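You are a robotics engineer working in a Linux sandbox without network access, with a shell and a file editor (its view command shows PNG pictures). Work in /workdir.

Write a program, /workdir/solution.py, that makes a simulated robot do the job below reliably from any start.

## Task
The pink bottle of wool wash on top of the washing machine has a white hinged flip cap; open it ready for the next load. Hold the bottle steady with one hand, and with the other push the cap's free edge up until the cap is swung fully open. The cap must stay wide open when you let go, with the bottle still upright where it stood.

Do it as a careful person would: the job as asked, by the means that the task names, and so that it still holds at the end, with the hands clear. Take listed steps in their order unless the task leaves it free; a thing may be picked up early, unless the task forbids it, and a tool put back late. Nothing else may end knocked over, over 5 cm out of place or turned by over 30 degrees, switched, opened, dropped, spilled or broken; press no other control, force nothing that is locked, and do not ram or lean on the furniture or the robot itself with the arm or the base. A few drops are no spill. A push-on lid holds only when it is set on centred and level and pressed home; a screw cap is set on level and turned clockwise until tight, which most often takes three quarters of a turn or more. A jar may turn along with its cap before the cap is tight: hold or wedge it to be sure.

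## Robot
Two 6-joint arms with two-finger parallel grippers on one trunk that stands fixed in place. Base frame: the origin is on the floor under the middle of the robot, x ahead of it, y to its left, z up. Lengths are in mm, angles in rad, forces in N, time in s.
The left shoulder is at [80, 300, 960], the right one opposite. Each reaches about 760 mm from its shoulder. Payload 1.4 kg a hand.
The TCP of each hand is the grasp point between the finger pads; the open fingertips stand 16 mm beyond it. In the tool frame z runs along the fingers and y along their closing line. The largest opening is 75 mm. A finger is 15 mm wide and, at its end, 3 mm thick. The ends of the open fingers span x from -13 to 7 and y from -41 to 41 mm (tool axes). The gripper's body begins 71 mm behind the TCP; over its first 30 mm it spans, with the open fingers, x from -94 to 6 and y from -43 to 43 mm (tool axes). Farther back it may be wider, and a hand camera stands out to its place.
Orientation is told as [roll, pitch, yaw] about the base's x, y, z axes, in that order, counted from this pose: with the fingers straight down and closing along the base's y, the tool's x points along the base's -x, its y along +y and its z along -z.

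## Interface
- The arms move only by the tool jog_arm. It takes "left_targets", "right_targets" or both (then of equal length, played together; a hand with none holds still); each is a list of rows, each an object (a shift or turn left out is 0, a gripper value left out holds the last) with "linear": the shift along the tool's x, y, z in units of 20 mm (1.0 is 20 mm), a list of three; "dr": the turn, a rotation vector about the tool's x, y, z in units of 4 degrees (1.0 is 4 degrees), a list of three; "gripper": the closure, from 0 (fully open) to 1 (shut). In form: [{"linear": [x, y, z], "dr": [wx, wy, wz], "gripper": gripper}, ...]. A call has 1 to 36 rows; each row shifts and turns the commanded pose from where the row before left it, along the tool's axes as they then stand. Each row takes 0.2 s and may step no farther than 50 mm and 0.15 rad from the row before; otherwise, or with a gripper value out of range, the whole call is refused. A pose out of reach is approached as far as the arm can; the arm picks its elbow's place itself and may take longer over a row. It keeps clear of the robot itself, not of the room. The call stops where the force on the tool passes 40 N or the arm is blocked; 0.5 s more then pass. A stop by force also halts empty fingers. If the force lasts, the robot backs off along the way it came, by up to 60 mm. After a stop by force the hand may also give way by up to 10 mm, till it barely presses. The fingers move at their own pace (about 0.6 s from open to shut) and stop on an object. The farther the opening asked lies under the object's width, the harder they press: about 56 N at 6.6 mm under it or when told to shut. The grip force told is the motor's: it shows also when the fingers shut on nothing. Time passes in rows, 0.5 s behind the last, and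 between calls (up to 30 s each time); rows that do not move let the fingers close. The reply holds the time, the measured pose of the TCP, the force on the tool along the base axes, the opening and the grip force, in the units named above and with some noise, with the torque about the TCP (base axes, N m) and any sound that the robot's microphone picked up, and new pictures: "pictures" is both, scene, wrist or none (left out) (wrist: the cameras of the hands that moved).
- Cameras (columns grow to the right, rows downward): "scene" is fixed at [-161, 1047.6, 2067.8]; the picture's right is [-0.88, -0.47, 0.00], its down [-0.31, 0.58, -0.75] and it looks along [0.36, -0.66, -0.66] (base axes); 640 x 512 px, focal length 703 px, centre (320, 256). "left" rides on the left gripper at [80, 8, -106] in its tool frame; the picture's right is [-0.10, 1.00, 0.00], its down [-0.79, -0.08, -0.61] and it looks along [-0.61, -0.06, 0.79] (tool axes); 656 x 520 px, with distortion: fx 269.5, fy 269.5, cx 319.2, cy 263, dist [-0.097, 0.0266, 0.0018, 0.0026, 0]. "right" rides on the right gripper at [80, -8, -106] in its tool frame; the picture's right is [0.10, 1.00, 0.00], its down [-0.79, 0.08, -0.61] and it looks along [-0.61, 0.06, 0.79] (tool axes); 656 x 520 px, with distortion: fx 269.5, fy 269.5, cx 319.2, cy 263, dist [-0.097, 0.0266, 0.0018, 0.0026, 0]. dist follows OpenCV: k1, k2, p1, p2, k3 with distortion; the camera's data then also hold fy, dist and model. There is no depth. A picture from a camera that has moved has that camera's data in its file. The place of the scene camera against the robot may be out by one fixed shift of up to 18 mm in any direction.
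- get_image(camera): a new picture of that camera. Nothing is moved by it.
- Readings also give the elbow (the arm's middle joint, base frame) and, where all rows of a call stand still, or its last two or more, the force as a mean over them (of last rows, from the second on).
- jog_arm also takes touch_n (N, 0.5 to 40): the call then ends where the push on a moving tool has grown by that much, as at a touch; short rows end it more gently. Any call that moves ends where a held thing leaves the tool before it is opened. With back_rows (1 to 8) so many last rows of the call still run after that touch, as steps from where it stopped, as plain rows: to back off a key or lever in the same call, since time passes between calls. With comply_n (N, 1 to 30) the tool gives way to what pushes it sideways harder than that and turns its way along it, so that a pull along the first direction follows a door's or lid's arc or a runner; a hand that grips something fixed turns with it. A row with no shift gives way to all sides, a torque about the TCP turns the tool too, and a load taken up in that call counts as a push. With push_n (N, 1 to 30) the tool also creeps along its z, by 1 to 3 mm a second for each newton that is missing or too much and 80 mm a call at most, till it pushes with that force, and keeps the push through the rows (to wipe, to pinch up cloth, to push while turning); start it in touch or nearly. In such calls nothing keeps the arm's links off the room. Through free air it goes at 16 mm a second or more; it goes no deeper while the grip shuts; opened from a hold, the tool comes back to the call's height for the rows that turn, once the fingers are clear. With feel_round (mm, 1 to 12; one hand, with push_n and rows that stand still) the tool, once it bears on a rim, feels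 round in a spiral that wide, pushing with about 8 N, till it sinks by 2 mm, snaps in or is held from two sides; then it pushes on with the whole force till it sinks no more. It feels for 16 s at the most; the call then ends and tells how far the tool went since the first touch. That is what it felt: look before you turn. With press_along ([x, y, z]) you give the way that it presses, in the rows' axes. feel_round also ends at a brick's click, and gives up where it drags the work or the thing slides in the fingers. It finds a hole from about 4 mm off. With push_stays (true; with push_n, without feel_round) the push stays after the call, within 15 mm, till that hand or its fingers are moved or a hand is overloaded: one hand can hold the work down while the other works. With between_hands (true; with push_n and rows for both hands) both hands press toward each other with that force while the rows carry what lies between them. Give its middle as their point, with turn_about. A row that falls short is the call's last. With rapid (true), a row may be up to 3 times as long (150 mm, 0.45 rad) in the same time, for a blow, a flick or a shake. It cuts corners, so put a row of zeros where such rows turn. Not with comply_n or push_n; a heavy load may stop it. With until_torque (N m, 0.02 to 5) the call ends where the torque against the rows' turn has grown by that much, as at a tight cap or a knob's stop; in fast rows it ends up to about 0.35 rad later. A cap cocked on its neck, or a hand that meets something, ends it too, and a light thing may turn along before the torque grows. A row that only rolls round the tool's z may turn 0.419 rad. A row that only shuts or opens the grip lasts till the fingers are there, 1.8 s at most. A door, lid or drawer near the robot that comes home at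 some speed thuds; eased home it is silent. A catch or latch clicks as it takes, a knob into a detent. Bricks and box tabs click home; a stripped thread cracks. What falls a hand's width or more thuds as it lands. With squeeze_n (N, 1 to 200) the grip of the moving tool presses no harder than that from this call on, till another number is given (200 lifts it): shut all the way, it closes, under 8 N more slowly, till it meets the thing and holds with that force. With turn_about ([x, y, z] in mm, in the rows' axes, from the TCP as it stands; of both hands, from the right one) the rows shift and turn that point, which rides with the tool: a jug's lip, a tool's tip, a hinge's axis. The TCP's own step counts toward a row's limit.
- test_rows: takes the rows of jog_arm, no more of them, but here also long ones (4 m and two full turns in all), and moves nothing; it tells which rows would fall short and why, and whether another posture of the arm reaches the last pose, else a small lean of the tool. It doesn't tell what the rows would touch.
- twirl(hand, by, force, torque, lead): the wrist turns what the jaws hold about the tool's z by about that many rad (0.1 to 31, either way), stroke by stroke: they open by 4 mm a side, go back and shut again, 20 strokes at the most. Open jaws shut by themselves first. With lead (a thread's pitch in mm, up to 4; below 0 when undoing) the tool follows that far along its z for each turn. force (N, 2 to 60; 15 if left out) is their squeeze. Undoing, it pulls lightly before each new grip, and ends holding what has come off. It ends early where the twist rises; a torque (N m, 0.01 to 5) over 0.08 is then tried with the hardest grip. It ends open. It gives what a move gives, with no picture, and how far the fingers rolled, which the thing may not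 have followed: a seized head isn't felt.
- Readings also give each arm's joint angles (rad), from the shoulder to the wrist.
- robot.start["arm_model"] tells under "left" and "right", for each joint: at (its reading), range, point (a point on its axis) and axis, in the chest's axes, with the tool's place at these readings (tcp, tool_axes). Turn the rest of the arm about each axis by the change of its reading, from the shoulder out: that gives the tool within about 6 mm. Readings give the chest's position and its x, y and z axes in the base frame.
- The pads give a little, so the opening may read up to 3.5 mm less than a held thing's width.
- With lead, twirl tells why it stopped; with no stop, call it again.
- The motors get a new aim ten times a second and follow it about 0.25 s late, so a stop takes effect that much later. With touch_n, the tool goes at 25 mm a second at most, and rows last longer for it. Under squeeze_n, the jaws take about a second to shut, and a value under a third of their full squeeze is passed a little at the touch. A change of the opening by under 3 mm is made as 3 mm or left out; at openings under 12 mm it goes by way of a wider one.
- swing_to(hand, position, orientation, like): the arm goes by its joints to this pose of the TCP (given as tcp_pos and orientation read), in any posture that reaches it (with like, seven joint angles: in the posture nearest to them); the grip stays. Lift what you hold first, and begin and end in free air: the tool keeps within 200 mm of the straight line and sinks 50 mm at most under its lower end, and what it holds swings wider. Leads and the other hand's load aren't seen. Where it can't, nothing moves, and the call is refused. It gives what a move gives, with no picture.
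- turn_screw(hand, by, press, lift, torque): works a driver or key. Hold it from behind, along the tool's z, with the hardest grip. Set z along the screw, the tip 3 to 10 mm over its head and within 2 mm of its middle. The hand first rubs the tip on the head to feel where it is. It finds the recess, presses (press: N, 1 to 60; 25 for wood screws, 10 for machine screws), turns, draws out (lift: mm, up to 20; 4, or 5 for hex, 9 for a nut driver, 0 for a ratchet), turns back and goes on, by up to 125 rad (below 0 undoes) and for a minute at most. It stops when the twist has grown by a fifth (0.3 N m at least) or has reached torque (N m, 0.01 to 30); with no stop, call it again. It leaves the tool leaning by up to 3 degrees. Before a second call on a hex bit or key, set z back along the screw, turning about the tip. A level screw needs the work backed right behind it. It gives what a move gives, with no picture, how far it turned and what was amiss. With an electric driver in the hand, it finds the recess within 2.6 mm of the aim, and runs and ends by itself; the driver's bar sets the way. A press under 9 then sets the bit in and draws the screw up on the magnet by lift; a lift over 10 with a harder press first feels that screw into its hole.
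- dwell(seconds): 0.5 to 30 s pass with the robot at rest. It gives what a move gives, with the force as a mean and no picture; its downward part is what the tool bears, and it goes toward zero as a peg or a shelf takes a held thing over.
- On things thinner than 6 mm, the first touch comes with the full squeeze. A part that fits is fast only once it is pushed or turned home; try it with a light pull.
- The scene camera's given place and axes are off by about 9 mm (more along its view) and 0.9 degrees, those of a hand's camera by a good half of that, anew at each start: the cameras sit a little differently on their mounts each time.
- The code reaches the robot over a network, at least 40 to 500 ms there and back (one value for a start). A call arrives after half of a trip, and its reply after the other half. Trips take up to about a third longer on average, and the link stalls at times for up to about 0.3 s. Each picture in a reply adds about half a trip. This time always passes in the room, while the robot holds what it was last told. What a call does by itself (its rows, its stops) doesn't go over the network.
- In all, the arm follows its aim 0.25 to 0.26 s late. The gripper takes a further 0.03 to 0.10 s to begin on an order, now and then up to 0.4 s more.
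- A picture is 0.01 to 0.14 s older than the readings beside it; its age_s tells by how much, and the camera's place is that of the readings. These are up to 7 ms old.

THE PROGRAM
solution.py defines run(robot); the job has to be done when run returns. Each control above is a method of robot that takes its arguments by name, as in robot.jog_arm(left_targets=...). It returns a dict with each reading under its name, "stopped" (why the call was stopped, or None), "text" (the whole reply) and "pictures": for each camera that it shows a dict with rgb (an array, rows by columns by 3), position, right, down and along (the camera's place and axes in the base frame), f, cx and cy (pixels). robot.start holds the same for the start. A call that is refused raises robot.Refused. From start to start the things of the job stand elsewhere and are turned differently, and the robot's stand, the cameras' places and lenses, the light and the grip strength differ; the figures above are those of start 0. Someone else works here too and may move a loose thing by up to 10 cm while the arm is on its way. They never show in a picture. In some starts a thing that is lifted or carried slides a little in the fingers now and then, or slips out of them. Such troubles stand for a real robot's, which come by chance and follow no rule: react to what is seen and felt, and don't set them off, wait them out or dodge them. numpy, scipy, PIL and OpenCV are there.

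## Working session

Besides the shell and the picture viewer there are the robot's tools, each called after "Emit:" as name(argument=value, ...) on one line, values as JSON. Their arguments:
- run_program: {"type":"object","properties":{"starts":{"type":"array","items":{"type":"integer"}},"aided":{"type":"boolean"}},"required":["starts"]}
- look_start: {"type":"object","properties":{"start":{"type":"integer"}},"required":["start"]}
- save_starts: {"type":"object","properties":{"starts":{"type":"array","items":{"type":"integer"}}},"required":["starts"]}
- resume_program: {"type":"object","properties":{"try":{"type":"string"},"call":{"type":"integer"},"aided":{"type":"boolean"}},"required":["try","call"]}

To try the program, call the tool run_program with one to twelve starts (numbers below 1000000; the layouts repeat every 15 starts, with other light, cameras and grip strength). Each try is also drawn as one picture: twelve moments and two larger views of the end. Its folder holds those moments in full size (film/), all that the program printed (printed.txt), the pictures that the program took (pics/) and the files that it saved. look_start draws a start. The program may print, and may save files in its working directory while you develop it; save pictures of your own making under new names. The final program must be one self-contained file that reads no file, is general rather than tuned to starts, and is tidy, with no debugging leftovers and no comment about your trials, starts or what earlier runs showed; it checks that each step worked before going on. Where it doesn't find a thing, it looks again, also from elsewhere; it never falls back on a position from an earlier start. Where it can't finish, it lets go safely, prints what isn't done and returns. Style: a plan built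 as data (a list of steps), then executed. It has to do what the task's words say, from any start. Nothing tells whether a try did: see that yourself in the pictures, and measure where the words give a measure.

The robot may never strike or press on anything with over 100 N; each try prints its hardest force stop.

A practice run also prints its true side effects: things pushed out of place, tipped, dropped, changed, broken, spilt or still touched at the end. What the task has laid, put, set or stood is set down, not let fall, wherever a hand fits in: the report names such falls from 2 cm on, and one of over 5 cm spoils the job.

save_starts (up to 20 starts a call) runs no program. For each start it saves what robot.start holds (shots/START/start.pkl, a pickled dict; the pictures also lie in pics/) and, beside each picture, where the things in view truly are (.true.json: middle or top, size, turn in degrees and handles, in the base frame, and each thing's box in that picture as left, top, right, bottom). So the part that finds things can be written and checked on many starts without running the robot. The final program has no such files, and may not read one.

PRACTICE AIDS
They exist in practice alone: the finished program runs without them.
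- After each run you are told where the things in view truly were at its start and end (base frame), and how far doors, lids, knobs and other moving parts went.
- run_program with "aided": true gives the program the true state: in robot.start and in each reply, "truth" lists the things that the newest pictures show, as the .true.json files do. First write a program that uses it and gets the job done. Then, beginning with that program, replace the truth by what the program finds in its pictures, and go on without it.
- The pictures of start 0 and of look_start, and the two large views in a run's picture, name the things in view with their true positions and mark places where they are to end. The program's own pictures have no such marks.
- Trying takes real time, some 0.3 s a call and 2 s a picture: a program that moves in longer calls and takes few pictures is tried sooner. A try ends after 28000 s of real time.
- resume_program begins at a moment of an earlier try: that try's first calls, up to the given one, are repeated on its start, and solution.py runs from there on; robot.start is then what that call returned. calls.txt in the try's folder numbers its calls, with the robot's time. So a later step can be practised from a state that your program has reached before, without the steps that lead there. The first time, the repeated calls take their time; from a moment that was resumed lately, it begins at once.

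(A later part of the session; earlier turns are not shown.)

View /workdir/dev/crops.png

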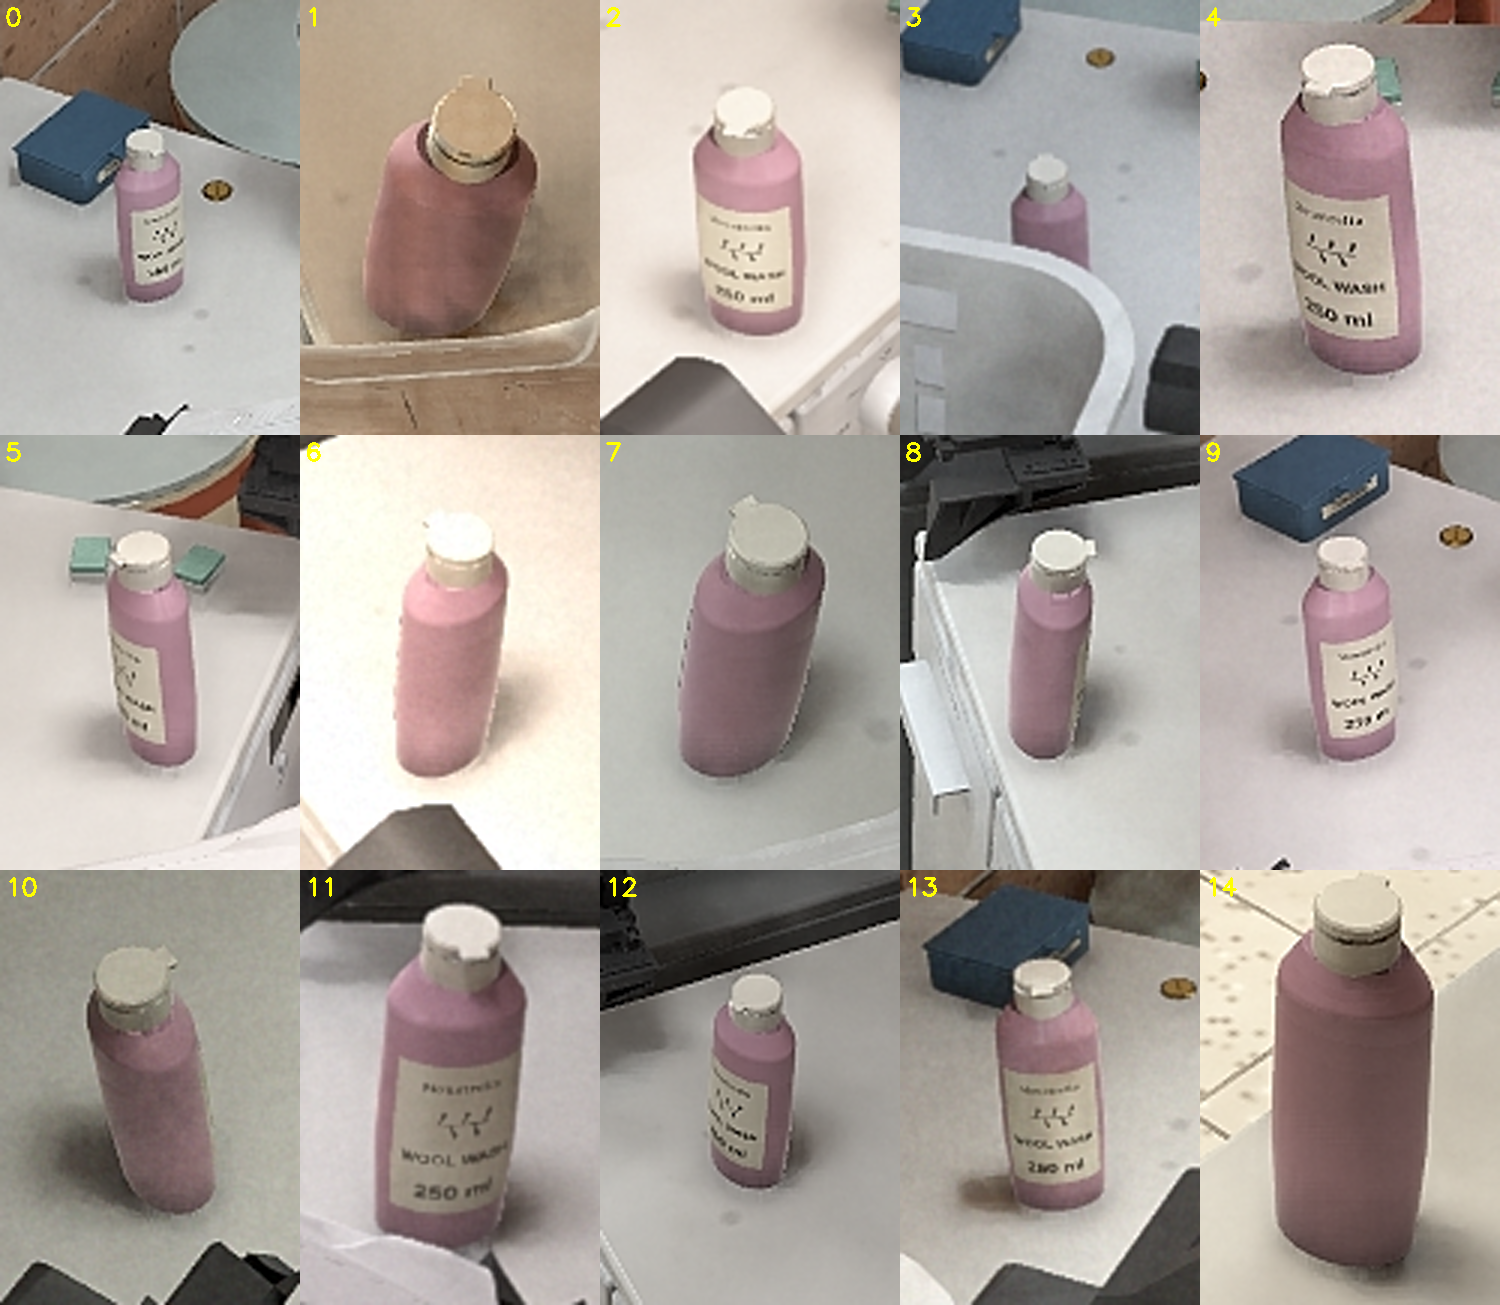

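View /workdir/dev/m0.png

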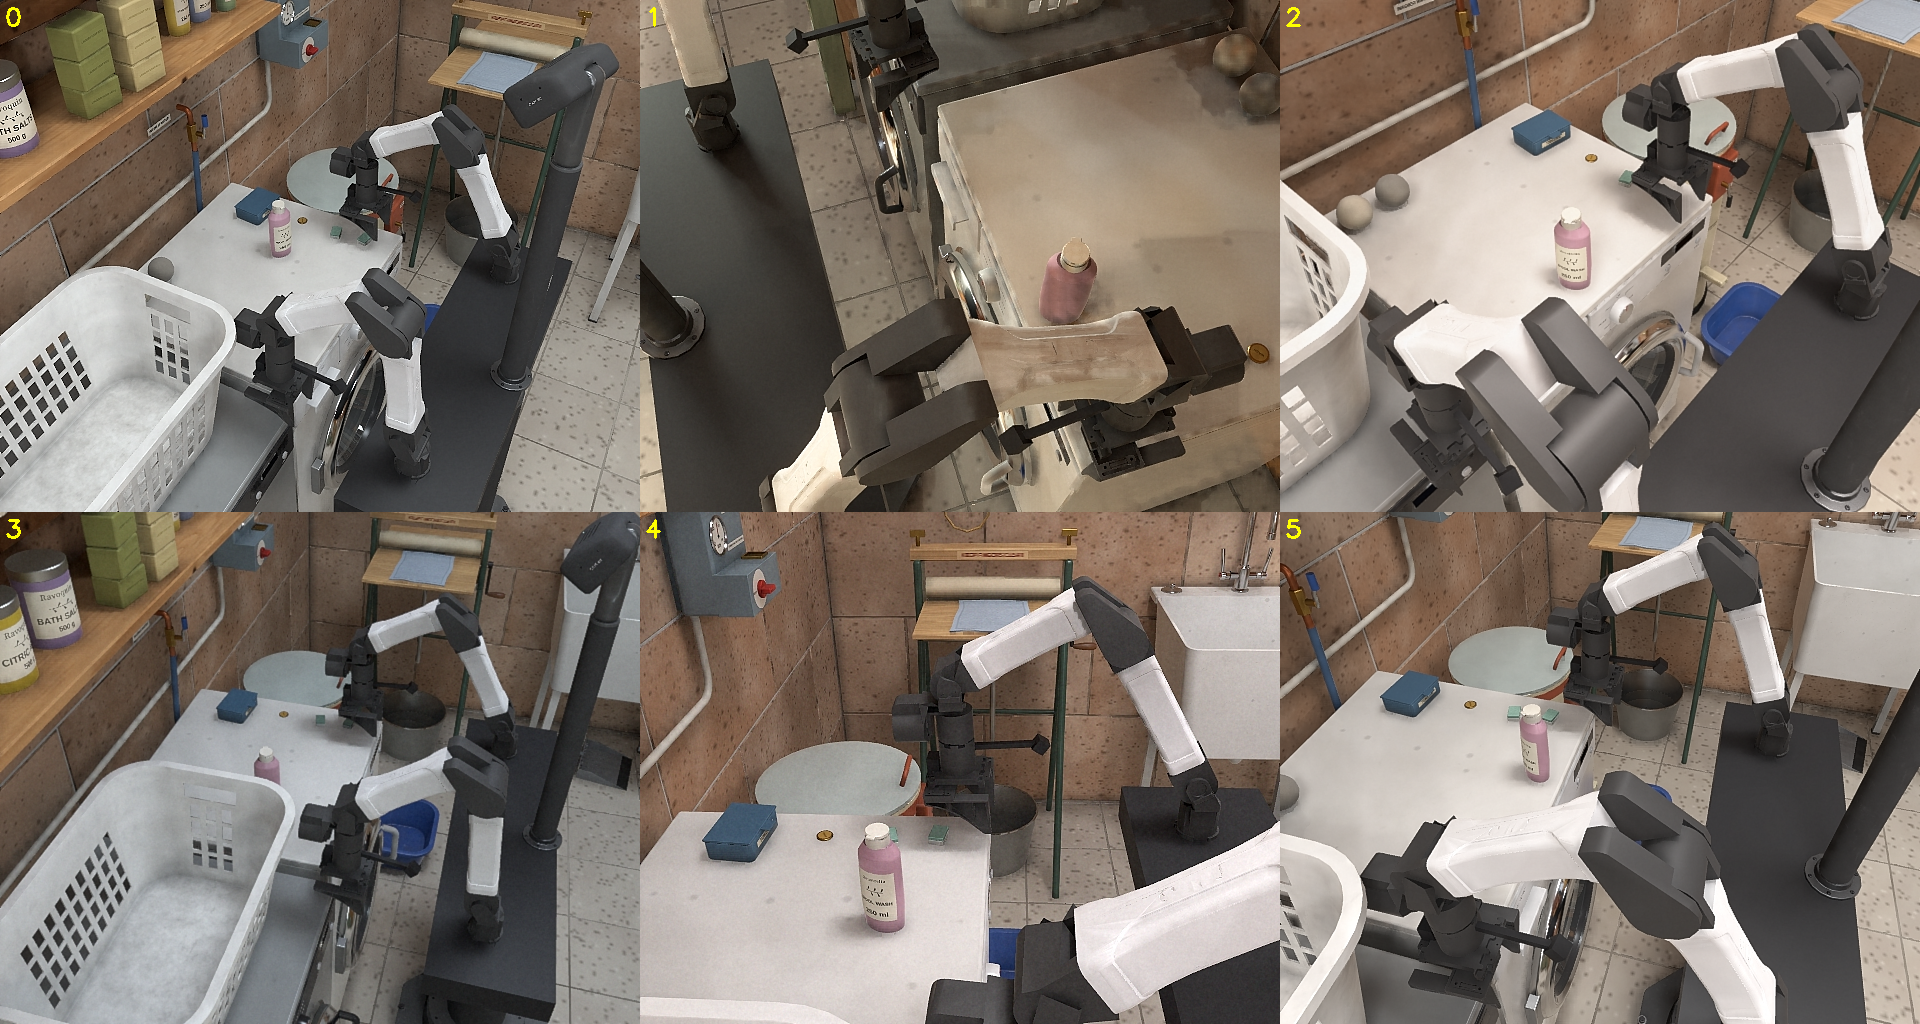

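View /workdir/dev/m1.png

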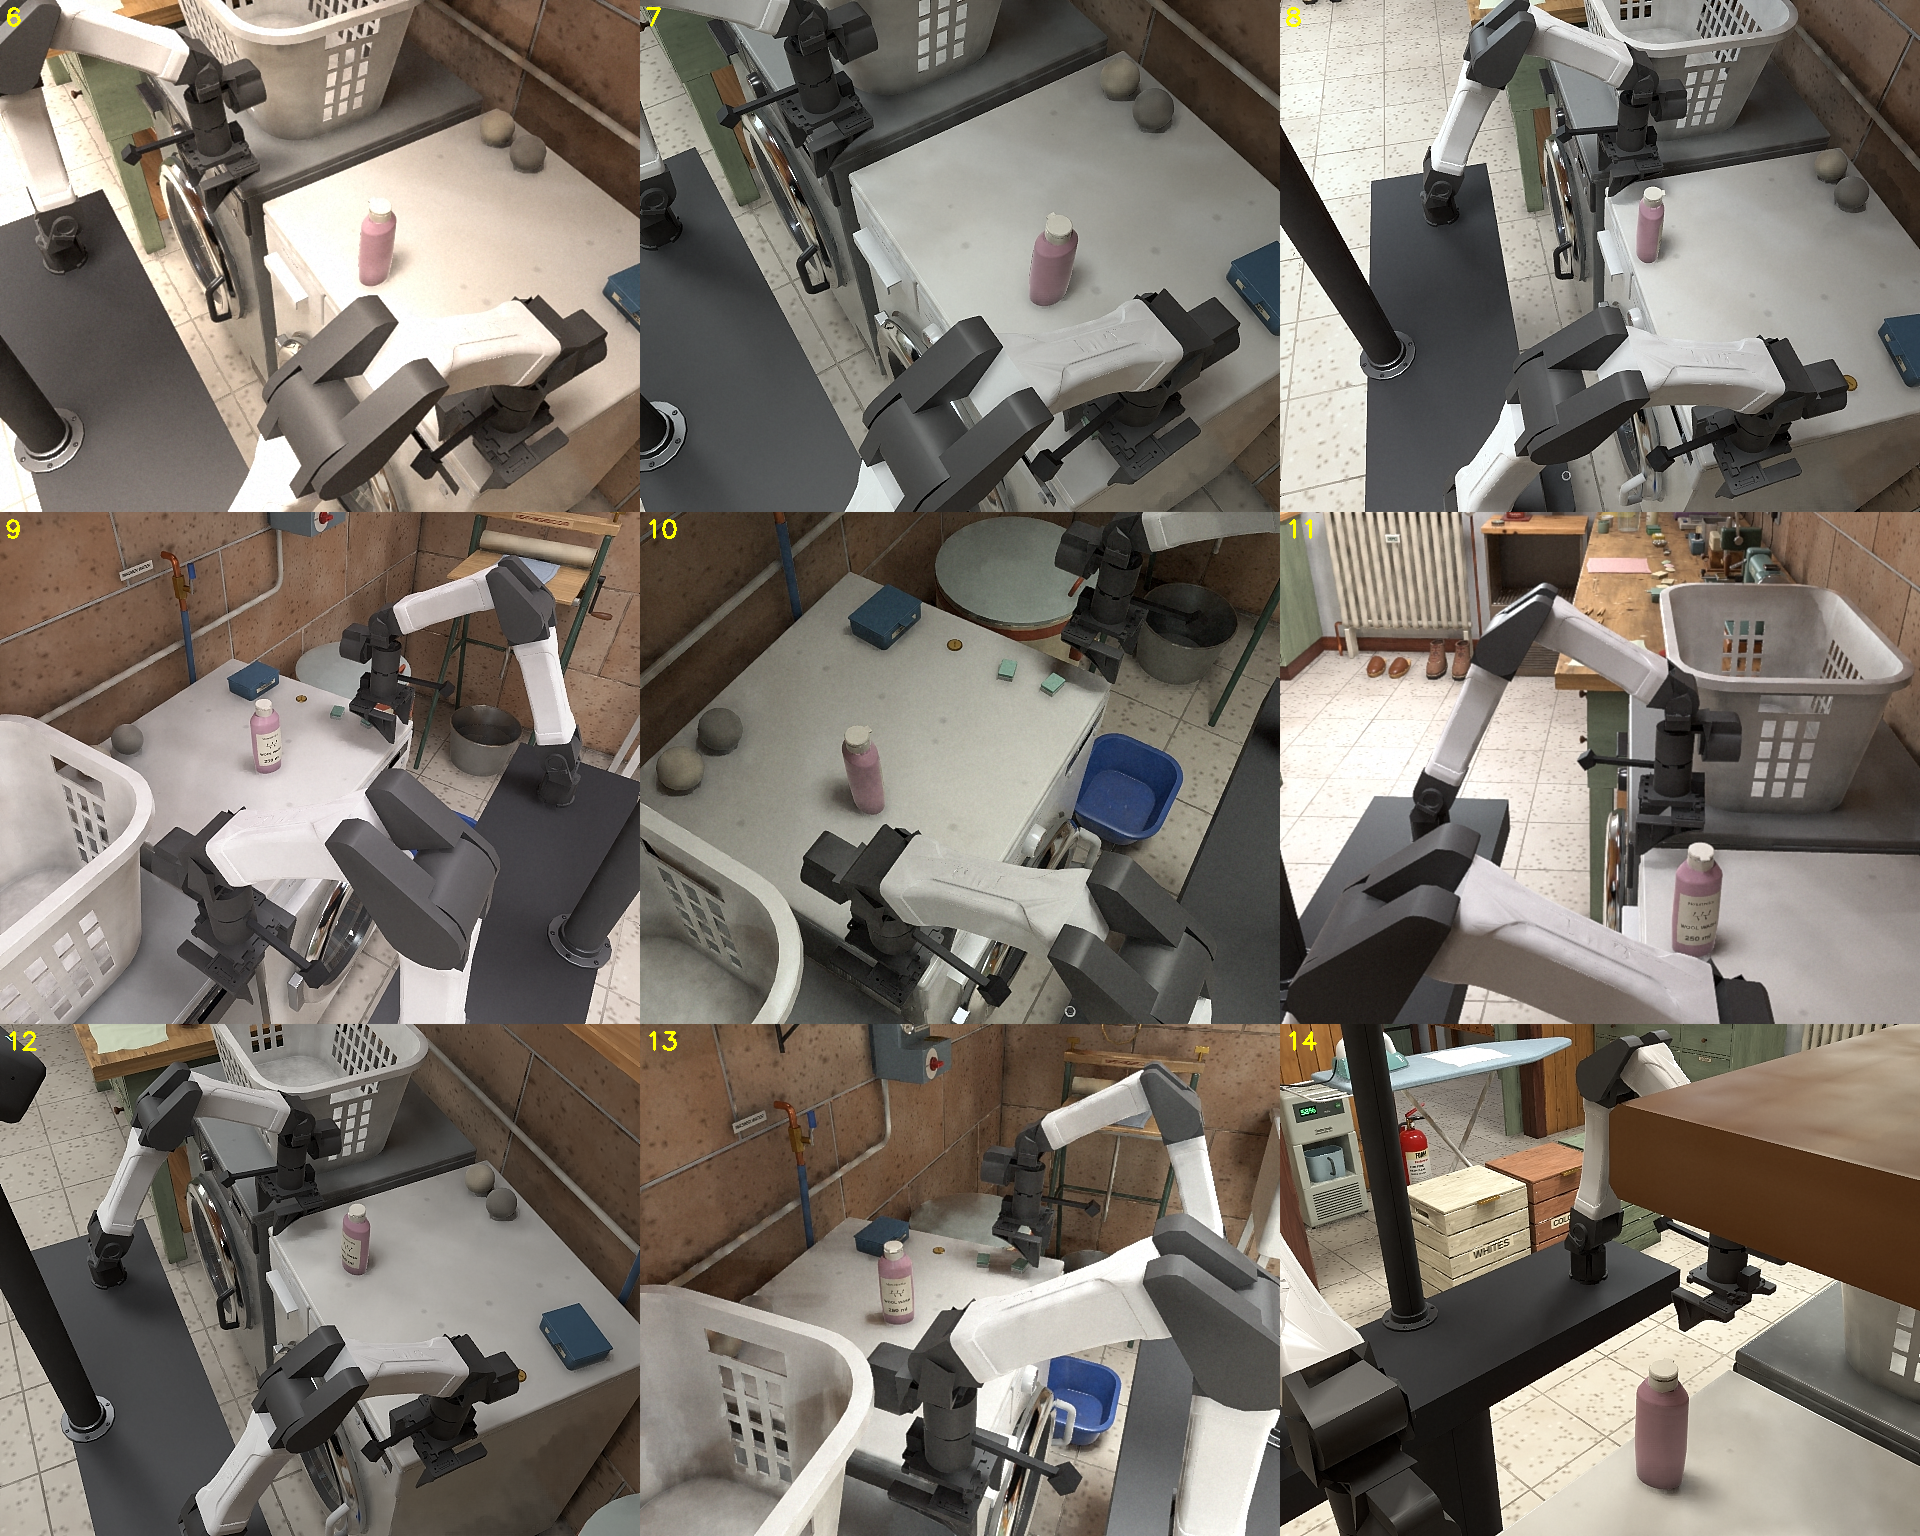

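```bash
cd /workdir; cat > dev/lib0.py <<'E'
import numpy as np, cv2, pickle, time
from scipy.spatial.transform import Rotation as Rot

DOWN = np.diag([-1.0, 1.0, -1.0])
UP = np.array([0., 0., 1.])
def rv(v): return Rot.from_rotvec(v).as_matrix()
def lg(R): return Rot.from_matrix(R).as_rotvec()
def level(a): return np.array([np.cos(a), np.sin(a), 0.])
def attitude(heading, pitch, roll=0.0):
    h, p, r = np.radians([heading, pitch, roll])
    z = level(h) * np.cos(p) - UP * np.sin(p)
    x = level(h) * np.sin(p) + UP * np.cos(p)
    return np.column_stack([x, np.cross(z, x), z]) @ rv([0, 0, r])

class Chain:
    def __init__(s, m, chest):
        s.at = np.array(m['at']); s.lo, s.hi = np.array(m['range']).T
        s.point = np.array(m['point']) + chest; s.axis = np.array(m['axis'])
        s.tcp = np.array(m['tcp']) + chest; s.R = np.array(m['tool_axes']).T
    def fk(s, q):
        R = np.eye(3); t = np.zeros(3); P = []; A = []
        for p, a, d in zip(s.point, s.axis, q - s.at):
            P.append(R @ p + t); A.append(R @ a)
            Q = cv2.Rodrigues(a * d)[0]
            t = t + R @ (p - Q @ p); R = R @ Q
        return R @ s.tcp + t, R @ s.R, np.array(P), np.array(A)
    def ik(s, p, R, q=None):
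        q = (s.at if q is None else q).copy()
        for _ in range(60):
            p0, R0, P, A = s.fk(q)
            e = np.r_[(p - p0) / 300, cv2.Rodrigues(R @ R0.T)[0].ravel()]
            if np.linalg.norm(e) < 1e-3: return q
            J = np.vstack([np.cross(A, p0 - P).T / 300, A.T])
            d = np.linalg.solve(J.T @ J + 1e-3 * np.eye(7), J.T @ e)
            q = np.clip(q + d * min(1, 0.5 / np.abs(d).max()), s.lo, s.hi)
        return None

LOG = []
class Arm:
    def __init__(s, robot, side):
        s.robot = robot; s.side = side; s.r = robot.start
        s.cp, s.cR = s.pose()
    def pose(s):
        return np.array(s.r[s.side + '_tcp_pos']), Rot.from_euler('xyz', s.r[s.side + '_orientation']).as_matrix() @ DOWN
    def rows(s, poses, step=30., turn=0.12):
        rows = []; p, R = s.cp, s.cR
        for p1, R1 in poses:
            w = lg(R.T @ R1); n = int(max(1, np.ceil(np.linalg.norm(p1 - p) / step), np.ceil(np.linalg.norm(w) / turn)))
            d = (p1 - p) / n
            for i in range(n):
                rows.append({'linear': (R.T @ d / 20).tolist(), 'dr': (np.degrees(w / n) / 4).tolist()})
                R = R @ rv(w / n)
            p = p1
        s.cp, s.cR = np.array(p, float), R
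        return rows
    def send(s, rows, tag='', **k):
        for i in range(0, len(rows), 36):
            s.r = s.robot.jog_arm(**{s.side + '_targets': rows[i:i + 36]}, **k)
        s.show(tag)
        return s.r
    def show(s, tag):
        p, R = s.pose()
        print(f"{s.r['clock']:.1f} {s.side} {tag} cmd", s.cp.round(1), 'err', (p - s.cp).round(1), 'rot', np.degrees(lg(R @ s.cR.T)).round(1), 'F', s.r[s.side + '_ft_force'], 'op', s.r[s.side + '_opening'], s.r[s.side + '_gripper_force'], s.r['stopped'] or '')
    def go(s, p, R=None, step=30., grip=None, tag='', **k):
        rows = s.rows([(np.array(p, float), s.cR if R is None else R)], step)
        if grip is not None: rows[0]['gripper'] = grip
        return s.send(rows, tag, **k)
def snap(robot, cam, tag):
    r = robot.get_image(camera=cam)
    LOG.append((tag, cam, r))
    pickle.dump(LOG, open('log.pkl', 'wb'))
    return r
def truth(r, name):
    return [o for o in r['truth'] if o['name'] == name][0]
E
cat > dev/e1.py <<'E'
def run(robot):
    L, R = Arm(robot, 'left'), Arm(robot, 'right')
    b = np.array(truth(robot.start, 'wool wash bottle')['centre'])
    for i in range(2): R.send([{}], 'still')
    print(R.r['text']); print(R.r.keys())
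    R.go([330, -300, 1020], tag='up')
    for i in range(2): R.send([{}], 'still')
    L.go([270, 230, 1020], tag='up')
    R.go(b * [1, 1, 0] + [-130, 0, 1010], attitude(0, 10), tag='look')
    print(R.r['right_joint angles'])
    snap(robot, 'right', 'look')
    L.go(b * [1, 1, 0] + [-70, 110, 1040], attitude(-57, 10), tag='look')
    print(L.r['left_joint angles'])
    r = snap(robot, 'left', 'look'); print(r['text']); print(r.keys())
    snap(robot, 'scene', 'look')
    R.go(b * [1, 1, 0] + [-70, 0, 970], attitude(0, 22), tag='pre')
    snap(robot, 'right', 'pre')
    L.go(b * [1, 1, 0] + [-35, 55, 1010], attitude(-57, 15), tag='pre')
    snap(robot, 'left', 'pre')
    L.go(b * [1, 1, 0] + [-35, 55, 1010], attitude(-57, 15), grip=1, tag='pre')
    L.send([{}]*3)
    snap(robot, 'left', 'shut')
    R.go(b * [1, 1, 0] + [-130, -50, 1050], attitude(35, -10), tag='pre')
    snap(robot, 'right', 'other')
    L.go(b * [1, 1, 0] + [-25, 45, 1010], attitude(-57, 12, -90), tag='roll')
    print(L.r['left_joint angles'])
    snap(robot, 'left', 'roll')
    snap(robot, 'right', 'other')
    snap(robot, 'scene', 'roll')
E
cat dev/lib0.py dev/e1.py > solution.py
```

```text
(no output)
```

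Emit:
run_program(starts=[7], aided=true)

```text
start 7: the program ran to its end; ended at 23 s after 24 calls; force stops 0; side effects: none; picture: runs/002_start7/film.png
truly, at the start (base frame, mm): wool wash bottle middle [491.0, -84.0, 927.0], turned -180.0 degrees; wool wash flip cap middle [491.0, -84.0, 1007.0], turned to -0.0 degrees (shut 0.0, open 130.0); detergent tablet middle [430.0, -270.0, 858.0], turned 80.0 degrees; detergent tablet middle [510.0, -260.0, 858.0], turned 105.0 degrees; tumble dryer start button middle [324.0, 345.0, 760.0], slid to -0.0 (shut 0.0, open 2.0); washing machine start button middle [344.0, -295.0, 760.0], slid to -0.0 (shut 0.0, open 2.0); washing machine power button middle [344.0, -190.0, 760.0], slid to -0.0 (shut 0.0, open 2.0); tumble dryer power button middle [324.0, 450.0, 760.0], slid to -0.0 (shut 0.0, open 2.0); washing machine soap drawer middle [427.0, 146.0, 770.0], slid to 0.0 (shut 0.0, open 200.0); laundry token middle [620.0, -270.0, 852.0], turned 120.0 degrees; washing machine program dial middle [336.0, -35.0, 776.0], turned to 0.0 degrees (shut 0.0, open 315.0); tumble dryer program dial middle [316.0, 605.0, 776.0], turned to 0.0 degrees (shut 0.0, open 315.0); token tin lid middle [748.0, -250.0, 888.0], turned to -0.0 degrees (shut 0.0, open 100.0); token tin middle [750.0, -250.0, 867.0], turned -95.0 degrees; laundry basket middle [580.0, 600.0, 985.0], turned -90.0 degrees
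truly, at the end (base frame, mm): wool wash bottle middle [491.0, -84.0, 927.0], turned -180.0 degrees; wool wash flip cap middle [491.0, -84.0, 1007.0], turned to -0.0 degrees (shut 0.0, open 130.0); detergent tablet middle [430.0, -270.0, 858.0], turned 80.0 degrees; washing machine soap drawer middle [427.0, 146.0, 770.0], slid to 0.0 (shut 0.0, open 200.0); washing machine program dial middle [336.0, -35.0, 776.0], turned to 0.0 degrees (shut 0.0, open 315.0); detergent tablet middle [510.0, -260.0, 858.0], turned 105.0 degrees; washing machine start button middle [344.0, -295.0, 760.0], slid to -0.0 (shut 0.0, open 2.0); laundry token middle [620.0, -270.0, 852.0], turned 120.0 degrees; tumble dryer start button middle [324.0, 345.0, 760.0], slid to -0.0 (shut 0.0, open 2.0)
truly, parts that move: wool wash flip cap turns from 0 (shut) to 130 (open) degrees: -0 at the start, -0 to -0 on the way, -0 at the end; tumble dryer start button slides from 0 (shut) to 2 (open) mm: -0 at the start, -0 to -0 on the way, -0 at the end; washing machine start button slides from 0 (shut) to 2 (open) mm: -0 at the start, -0 to -0 on the way, -0 at the end; washing machine power button slides from 0 (shut) to 2 (open) mm: -0 at the start, -0 to -0 on the way, -0 at the end; tumble dryer power button slides from 0 (shut) to 2 (open) mm: -0 at the start, -0 to -0 on the way, -0 at the end; washing machine soap drawer slides from 0 (shut) to 200 (open) mm: 0 at the start, 0 to 0 on the way, 0 at the end; washing machine program dial turns from 0 (shut) to 315 (open) degrees: 0 at the start, 0 to 0 on the way, 0 at the end; tumble dryer program dial turns from 0 (shut) to 315 (open) degrees: 0 at the start, 0 to 0 on the way, 0 at the end
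 -0.3]
right_mean force: [0.5, -0.04, 0.58]
right_wrist_torque: [0.01, -0.01, 0.01]
right_opening: 75.1
right_gripper_force: 0.0
right_joint angles: [-0.005, 0.466, 0.0, 1.628, 1.045, 1.566, -0.003]
right_elbow: [199.2, -301.2, 1196.0]
right joints allow a turn about the tool's z of: [2.094, -2.094]
chest position: [-0.0, -0.1, 959.8]
chest axes: [[1.0, 0.0, 0.0], [0.0, 1.0, 0.0], [0.0, 0.0, 1.0]]
dict_keys(['stopped', 'text', 'clock', 'left_tcp_pos', 'left_orientation', 'left_ft_force', 'left_mean force', 'left_wrist_torque', 'left_opening', 'left_gripper_force', 'left_joint angles', 'left_elbow', 'right_tcp_pos', 'right_orientation', 'right_ft_force', 'right_mean force', 'right_wrist_torque', 'right_opening', 'right_gripper_force', 'right_joint angles', 'right_elbow', "right joints allow a turn about the tool's z of", 'chest position', 'chest axes', 'truth', 'pictures'])
3.3 right up cmd [ 330. -300. 1020.] err [-1.7  1.1 -5. ] rot [-0.1  0.7  0.1] F [-1.0, -1.0, -3.2] op 75.1 0.0 
4.1 right still cmd [ 330. -300. 1020.] err [-2.   1.1 -4.9] rot [-0.1  0.8  0. ] F [-1.6, -1.1, -3.0] op 75.1 0.1 
4.9 right still cmd [ 330. -300. 1020.] err [-2.   1.1 -4.9] rot [-0.1  0.8  0. ] F [-1.0, -0.9, -2.7] op 75.1 0.1 
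6.7 left up cmd [ 270.  230. 1020.] err [-1.4 -0.1 -1.2] rot [-0.1  0.5 -0.2] F [4.7, 1.2, 0.8] op 75.1 0.0 
10.9 right look cmd [ 361.  -84. 1010.] err [-11.  -83.9   6. ] rot [-44.1  -0.2  52.2] F [-0.5, 0.4, 0.0] op 75.1 0.0 
[0.007, -0.522, 0.0, 2.702, -0.044, 0.937, 2.054]
14.8 left look cmd [ 421.   26. 1040.] err [-34.2  52.1  -7.3] rot [ 21.3 -11.1 -24.8] F [4.1, 0.6, 0.7] op 75.1 0.1 
[0.182, 0.024, 0.0, 2.204, 0.195, 0.6, 2.047]
taken
dict_keys(['stopped', 'text', 'taken', 'truth', 'pictures'])
16.0 right pre cmd [421. -84. 970.] err [-58.2 -79.7  27.1] rot [-40.2  -6.6  56. ] F [-3.3, -1.9, -1.0] op 75.1 0.0 
16.9 left pre cmd [ 456.  -29. 1010.] err [-70.9 100.2  20. ] rot [ 16.9 -13.1 -26.2] F [-2.0, 0.6, 0.1] op 75.1 0.1 
18.1 left pre cmd [ 456.  -29. 1010.] err [-70.4 100.4  18.7] rot [ 16.9 -12.8 -26.2] F [-2.3, -0.3, -0.7] op 0.0 43.6 
19.3 left  cmd [ 456.  -29. 1010.] err [-70.4 100.4  18.7] rot [ 16.9 -12.8 -26.2] F [-1.8, 0.3, 0.5] op 0.0 43.1 
21.4 right pre cmd [ 361. -134. 1050.] err [-26.3 -51.9  42.2] rot [-42.7  -6.   52.7] F [-3.5, 2.0, -0.7] op 75.1 0.1 
22.3 left roll cmd [ 466.  -39. 1010.] err [-80.  110.7  19.1] rot [ 50.3 -93.6 -49.2] F [-3.7, -0.3, -0.3] op 0.0 43.4 
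[0.202, 0.035, 0.0, 2.201, 0.19, 0.613, 2.053]
```

```bash
cd /workdir; sed -i 's/x = level(h) \* np.sin(p) + UP \* np.cos(p)/x = -level(h) * np.sin(p) - UP * np.cos(p)/' dev/lib0.py
cat > dev/e1.py <<'E'
def run(robot):
    L, R = Arm(robot, 'left'), Arm(robot, 'right')
    b = np.array(truth(robot.start, 'wool wash bottle')['centre'])
    R.go([330, -300, 1020], tag='up')
    L.go([270, 230, 1020], tag='up')
    R.go(b * [1, 1, 0] + [-110, 0, 1030], attitude(0, 55), tag='look')
    print(R.r['right_joint angles'])
    snap(robot, 'right', 'look')
    L.go(b * [1, 1, 0] + [-60, 100, 1040], attitude(-57, 55), tag='look')
    print(L.r['left_joint angles'])
    r = snap(robot, 'left', 'look')
    R.go(b * [1, 1, 0] + [-70, 0, 960], attitude(0, 22), tag='pre')
    snap(robot, 'right', 'pre')
    L.go(b * [1, 1, 0] + [-45, 75, 1020], attitude(-57, 12, -90), tag='roll')
    snap(robot, 'left', 'roll')
    L.go(b * [1, 1, 0] + [-25, 45, 1010], attitude(-57, 12, -90), tag='roll', grip=1)
    L.send([{}]*3)
    print(L.r['left_joint angles'])
    snap(robot, 'left', 'roll')
    snap(robot, 'scene', 'roll')
    R.go(b * [1, 1, 0] + [-130, -20, 1000], attitude(40, 30), tag='pre')
    snap(robot, 'right', 'other')
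    R.go(b * [1, 1, 0] + [-110, -40, 1120], attitude(40, 70), tag='pre')
    snap(robot, 'right', 'other')
E
cat dev/lib0.py dev/e1.py > solution.py; ls runs runs/002_start7 runs/002_start7/*/; cat runs/002_start7/calls.txt | head -20 | cut -c1-200
```

```text
runs:
002_start7

runs/002_start7:
calls.txt
film
film.png
log.pkl
pics
printed.txt
solution.py

runs/002_start7/film/:
00_0s.png
01_7s.png
02_7s.png
03_15s.png
04_15s.png
05_15s.png
06_15s.png
07_21s.png
08_21s.png
09_23s.png
10_23s.png
11_23s.png

runs/002_start7/pics/:
000_left.json
000_left.png
000_right.json
000_right.png
000_scene.json
000_scene.png
009_right.json
009_right.png
012_left.json
012_left.png
013_scene.json
013_scene.png
015_right.json
015_right.png
017_left.json
017_left.png
020_left.json
020_left.png
023_right.json
023_right.png
025_left.json
025_left.png
026_right.json
026_right.png
027_scene.json
027_scene.png
1 0.8 s jog_arm
2 1.6 s jog_arm
3 3.3 s jog_arm
4 4.1 s jog_arm
5 4.9 s jog_arm
6 6.7 s jog_arm
7 10.9 s jog_arm
8 11.0 s get_image
9 14.8 s jog_arm
10 14.8 s get_image
11 15.0 s get_image
12 16.0 s jog_arm
13 16.0 s get_image
14 16.9 s jog_arm
15 16.9 s get_image
16 18.1 s jog_arm
17 19.3 s jog_arm
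18 19.4 s get_image
19 21.4 s jog_arm
20 21.5 s get_image
```

Emit:
run_program(starts=[7], aided=true)

```text
start 7: the program ran to its end; ended at 21 s after 18 calls; force stops 0; side effects: none; picture: runs/003_start7/film.png
truly, at the start (base frame, mm): wool wash bottle middle [491.0, -84.0, 927.0], turned -180.0 degrees; wool wash flip cap middle [491.0, -84.0, 1007.0], turned to -0.0 degrees (shut 0.0, open 130.0); detergent tablet middle [430.0, -270.0, 858.0], turned 80.0 degrees; detergent tablet middle [510.0, -260.0, 858.0], turned 105.0 degrees; tumble dryer start button middle [324.0, 345.0, 760.0], slid to -0.0 (shut 0.0, open 2.0); washing machine start button middle [344.0, -295.0, 760.0], slid to -0.0 (shut 0.0, open 2.0); washing machine power button middle [344.0, -190.0, 760.0], slid to -0.0 (shut 0.0, open 2.0); tumble dryer power button middle [324.0, 450.0, 760.0], slid to -0.0 (shut 0.0, open 2.0); washing machine soap drawer middle [427.0, 146.0, 770.0], slid to 0.0 (shut 0.0, open 200.0); laundry token middle [620.0, -270.0, 852.0], turned 120.0 degrees; washing machine program dial middle [336.0, -35.0, 776.0], turned to 0.0 degrees (shut 0.0, open 315.0); tumble dryer program dial middle [316.0, 605.0, 776.0], turned to 0.0 degrees (shut 0.0, open 315.0); token tin lid middle [748.0, -250.0, 888.0], turned to -0.0 degrees (shut 0.0, open 100.0); token tin middle [750.0, -250.0, 867.0], turned -95.0 degrees; laundry basket middle [580.0, 600.0, 985.0], turned -90.0 degrees
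truly, at the end (base frame, mm): wool wash bottle middle [491.0, -84.0, 927.0], turned -180.0 degrees; wool wash flip cap middle [491.0, -84.0, 1007.0], turned to -0.0 degrees (shut 0.0, open 130.0); washing machine program dial middle [336.0, -35.0, 776.0], turned to 0.0 degrees (shut 0.0, open 315.0); detergent tablet middle [510.0, -260.0, 858.0], turned 105.0 degrees; detergent tablet middle [430.0, -270.0, 858.0], turned 80.0 degrees; washing machine soap drawer middle [427.0, 146.0, 770.0], slid to 0.0 (shut 0.0, open 200.0); washing machine power button middle [344.0, -190.0, 760.0], slid to -0.0 (shut 0.0, open 2.0); laundry token middle [620.0, -270.0, 852.0], turned 120.0 degrees; washing machine start button middle [344.0, -295.0, 760.0], slid to -0.0 (shut 0.0, open 2.0); token tin lid middle [748.0, -250.0, 888.0], turned to -0.0 degrees (shut 0.0, open 100.0); token tin middle [750.0, -250.0, 867.0], turned -95.0 degrees; wool dryer ball middle [820.0, 95.0, 882.0], turned 90.0 degrees; wool dryer ball middle [820.0, 180.0, 882.0], turned 90.0 degrees
truly, parts that move: wool wash flip cap turns from 0 (shut) to 130 (open) degrees: -0 at the start, -0 to -0 on the way, -0 at the end; tumble dryer start button slides from 0 (shut) to 2 (open) mm: -0 at the start, -0 to -0 on the way, -0 at the end; washing machine start button slides from 0 (shut) to 2 (open) mm: -0 at the start, -0 to -0 on the way, -0 at the end; washing machine power button slides from 0 (shut) to 2 (open) mm: -0 at the start, -0 to -0 on the way, -0 at the end; tumble dryer power button slides from 0 (shut) to 2 (open) mm: -0 at the start, -0 to -0 on the way, -0 at the end; washing machine soap drawer slides from 0 (shut) to 200 (open) mm: 0 at the start, 0 to 0 on the way, 0 at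 the end; washing machine program dial turns from 0 (shut) to 315 (open) degrees: 0 at the start, 0 to 0 on the way, 0 at the end; tumble dryer program dial turns from 0 (shut) to 315 (open) degrees: 0 at the start, 0 to 0 on the way, 0 at the end
1.8 right up cmd [ 330. -300. 1020.] err [ 0.2 -1.3 -7.3] rot [-0.1  0.8  0. ] F [0.2, 0.0, -2.5] op 75.1 0.1 
3.6 left up cmd [ 270.  230. 1020.] err [-1.5  0.9 -2.7] rot [-0.1  0.7 -0.2] F [-0.9, 1.2, -2.1] op 75.1 0.3 
5.8 right look cmd [ 381.  -84. 1030.] err [-3.4 -0.5 -0.6] rot [-0.1  0.4  0.3] F [-1.8, -2.9, -1.1] op 75.1 0.0 
[0.693, 0.126, 0.0, 1.548, 0.981, 1.941, 0.593]
8.4 left look cmd [ 431.   16. 1040.] err [-3.6 15.5  3. ] rot [1.6 0.9 0.7] F [-8.2, 7.7, -4.9] op 74.8 0.1 
[0.585, 0.4, 0.0, 1.143, 1.054, 1.358, -0.339]
10.1 right pre cmd [421. -84. 960.] err [0.9 2.2 5. ] rot [ 0.7 -0.3  0. ] F [1.7, 1.7, 2.4] op 75.1 0.1 
13.8 left roll cmd [ 446.   -9. 1020.] err [1.1 1.9 4.1] rot [ 0.1 -0.4 -0.1] F [1.5, 0.4, 2.0] op 75.1 0.1 
15.4 left roll cmd [ 466.  -39. 1010.] err [-1.6  2.4 -0.2] rot [ 0.4 -0.  -0.1] F [-3.0, 3.5, 0.6] op 0.0 43.5 
16.5 left  cmd [ 466.  -39. 1010.] err [-1.6  2.4 -0.2] rot [ 0.4 -0.  -0.1] F [-3.2, 2.4, 1.1] op 0.0 43.1 
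[0.464, 0.367, 0.0, 2.046, -0.592, 1.052, 1.442]
18.6 right pre cmd [ 361. -104. 1000.] err [-0.4  1.3 -5.2] rot [-0.2  0.7 -0.2] F [0.4, 2.8, -1.2] op 75.1 0.0 
20.7 right pre cmd [ 381. -124. 1120.] err [-4.   1.8 -8. ] rot [ 2.  -2.2 -0.2] F [-8.5, -2.4, -8.6] op 75.1 0.0
```

```bash
cd /workdir; cat > dev/showlog.py <<'E'
import pickle,sys,numpy as np,cv2
log=pickle.load(open(sys.argv[1]+'/log.pkl','rb'))
idx=[int(a) for a in sys.argv[2:]] or range(len(log))
ims=[]
for i in idx:
    tag,cam,r=log[i][:3]
    im=np.zeros((520,656,3),np.uint8); a=r['pictures'][cam]['rgb'][:,:,::-1]; im[:a.shape[0],:a.shape[1]]=a
    cv2.putText(im,f'{i} {cam} {tag}',(5,20),0,0.6,(0,255,255),2); ims.append(im)
n=3 if len(ims)>4 else 2
while len(ims)%n: ims.append(ims[0]*0)
cv2.imwrite('dev/v.png',np.vstack([np.hstack(ims[i:i+n]) for i in range(0,len(ims),n)]))
E
python3 dev/showlog.py runs/003_start7
```

```text
(no output)
```

View /workdir/dev/v.png

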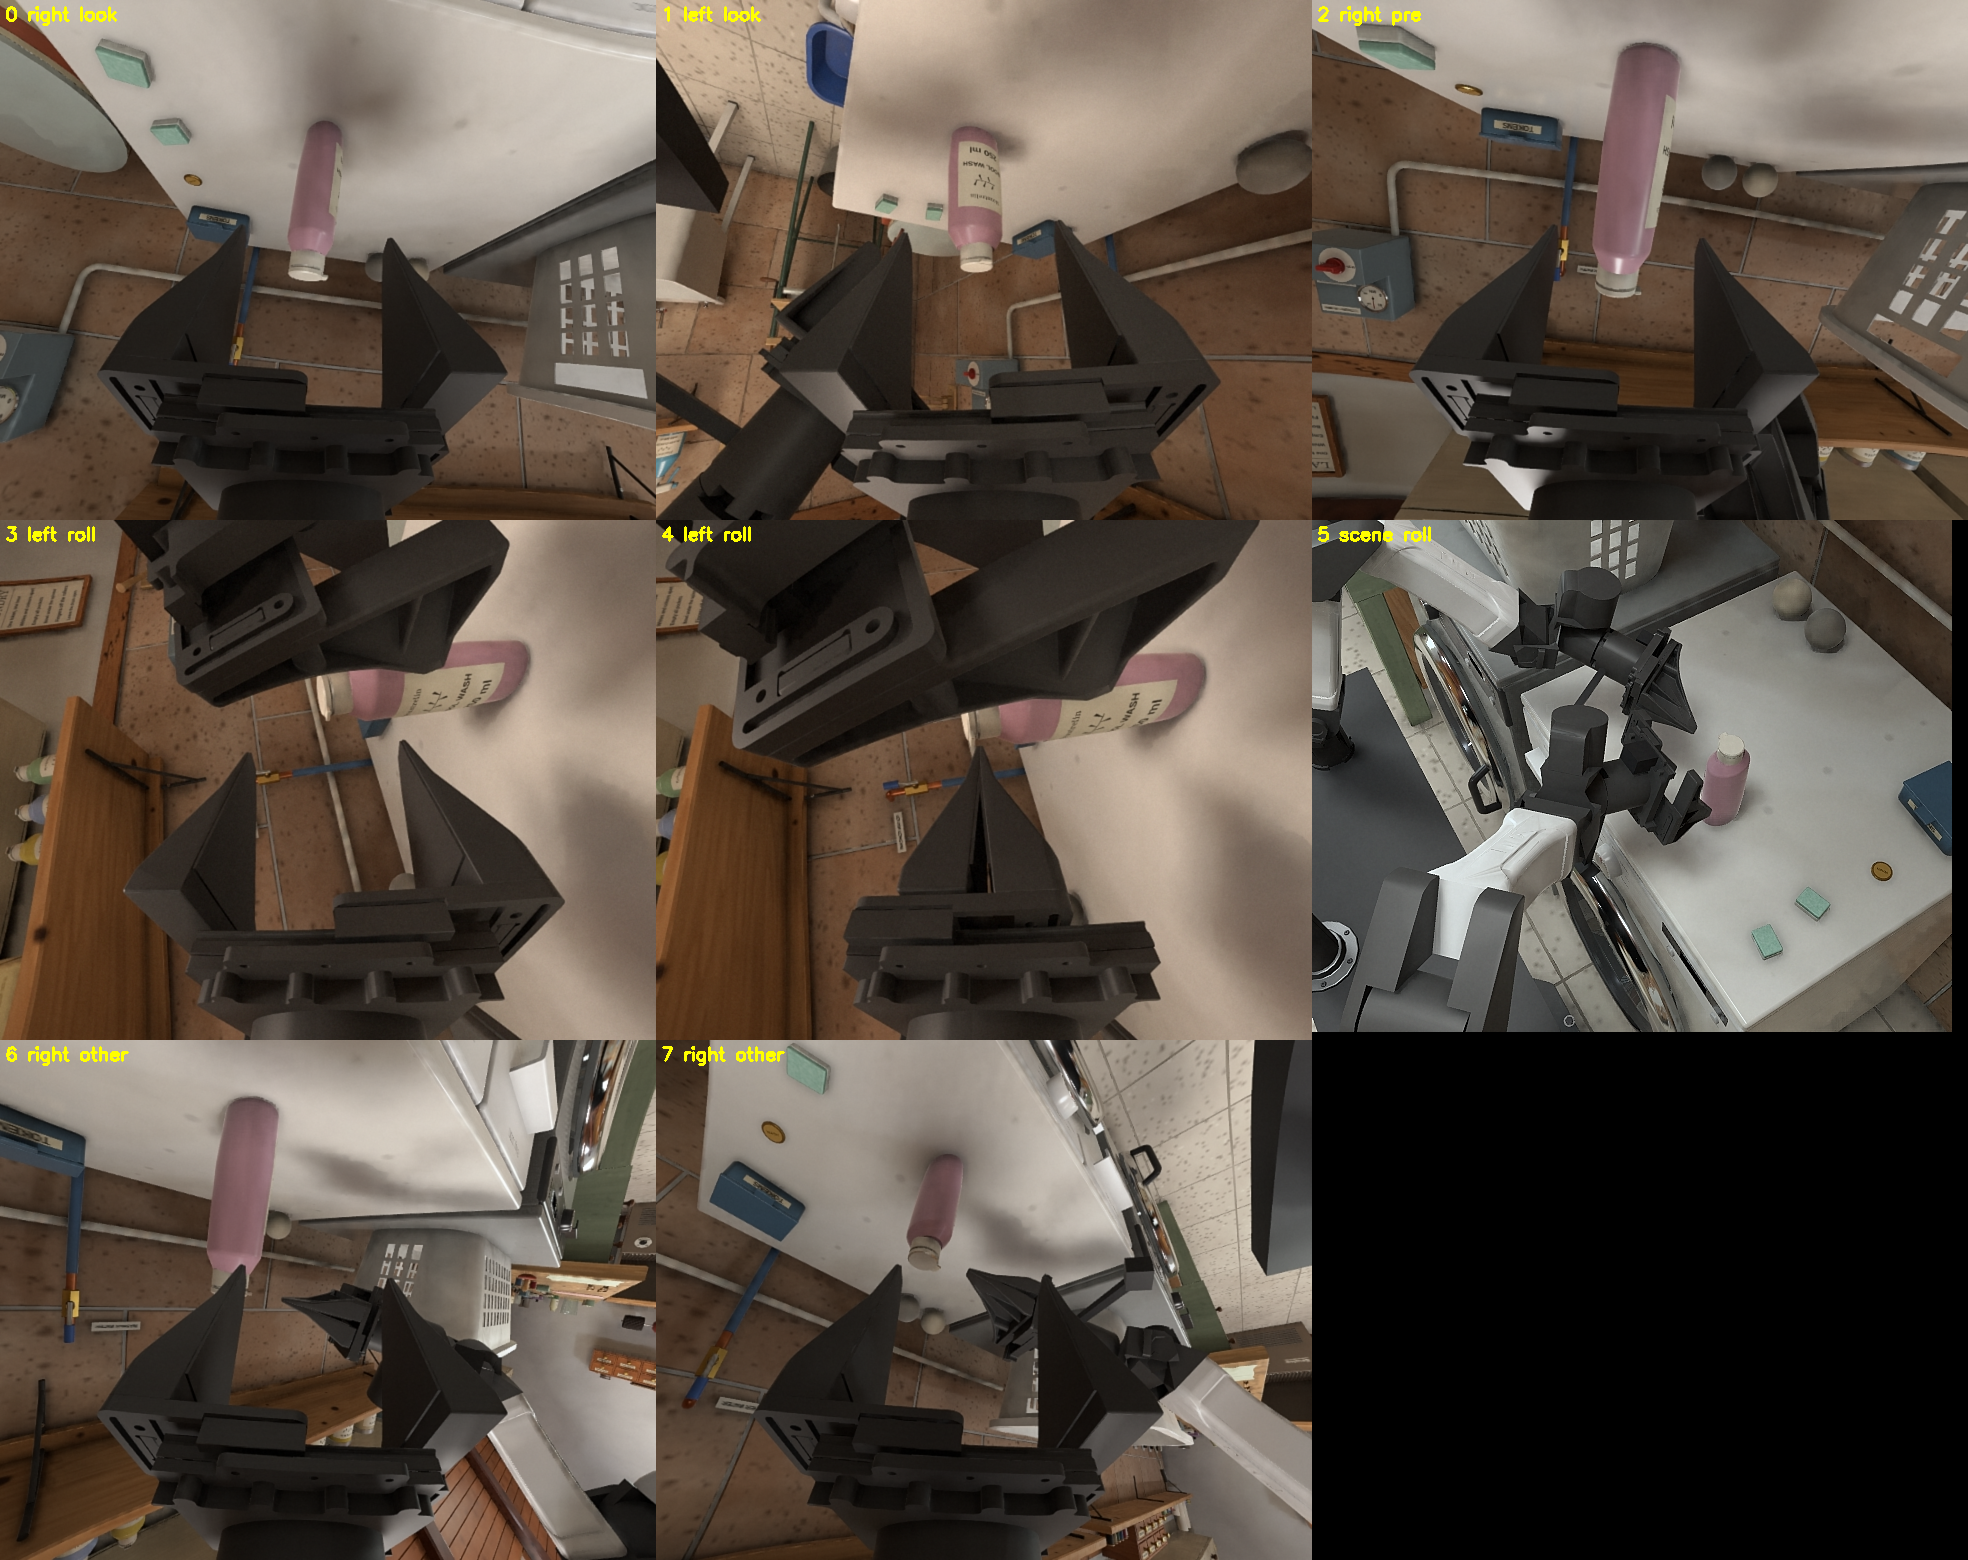

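```bash
cd /workdir; cat > dev/zoom.py <<'E'
import pickle,sys,numpy as np,cv2
log=pickle.load(open(sys.argv[1]+'/log.pkl','rb'))
ims=[]
for a in sys.argv[2:]:
    i,x,y,h=map(int,a.split(','))
    tag,cam,r=log[i][:3]
    a=cv2.copyMakeBorder(r['pictures'][cam]['rgb'][:,:,::-1].copy(),200,200,200,200,0)
    c=cv2.resize(a[200+y-h:200+y+h,200+x-h:200+x+h],(400,400),interpolation=cv2.INTER_CUBIC)
    c=(255*(c/255.)**0.75).astype(np.uint8)
    cv2.putText(c,f'{i} {cam} {tag}',(5,20),0,0.6,(0,255,255),1); ims.append(c)
n=3
while len(ims)%n: ims.append(ims[0]*0)
cv2.imwrite('dev/v.png',np.vstack([np.hstack(ims[i:i+n]) for i in range(0,len(ims),n)]))
E
python3 dev/zoom.py runs/003_start7 2,308,270,40 0,310,255,35 1,321,250,35 3,335,175,40 6,320,270,50 7,335,260,50
```

```text
(no output)
```

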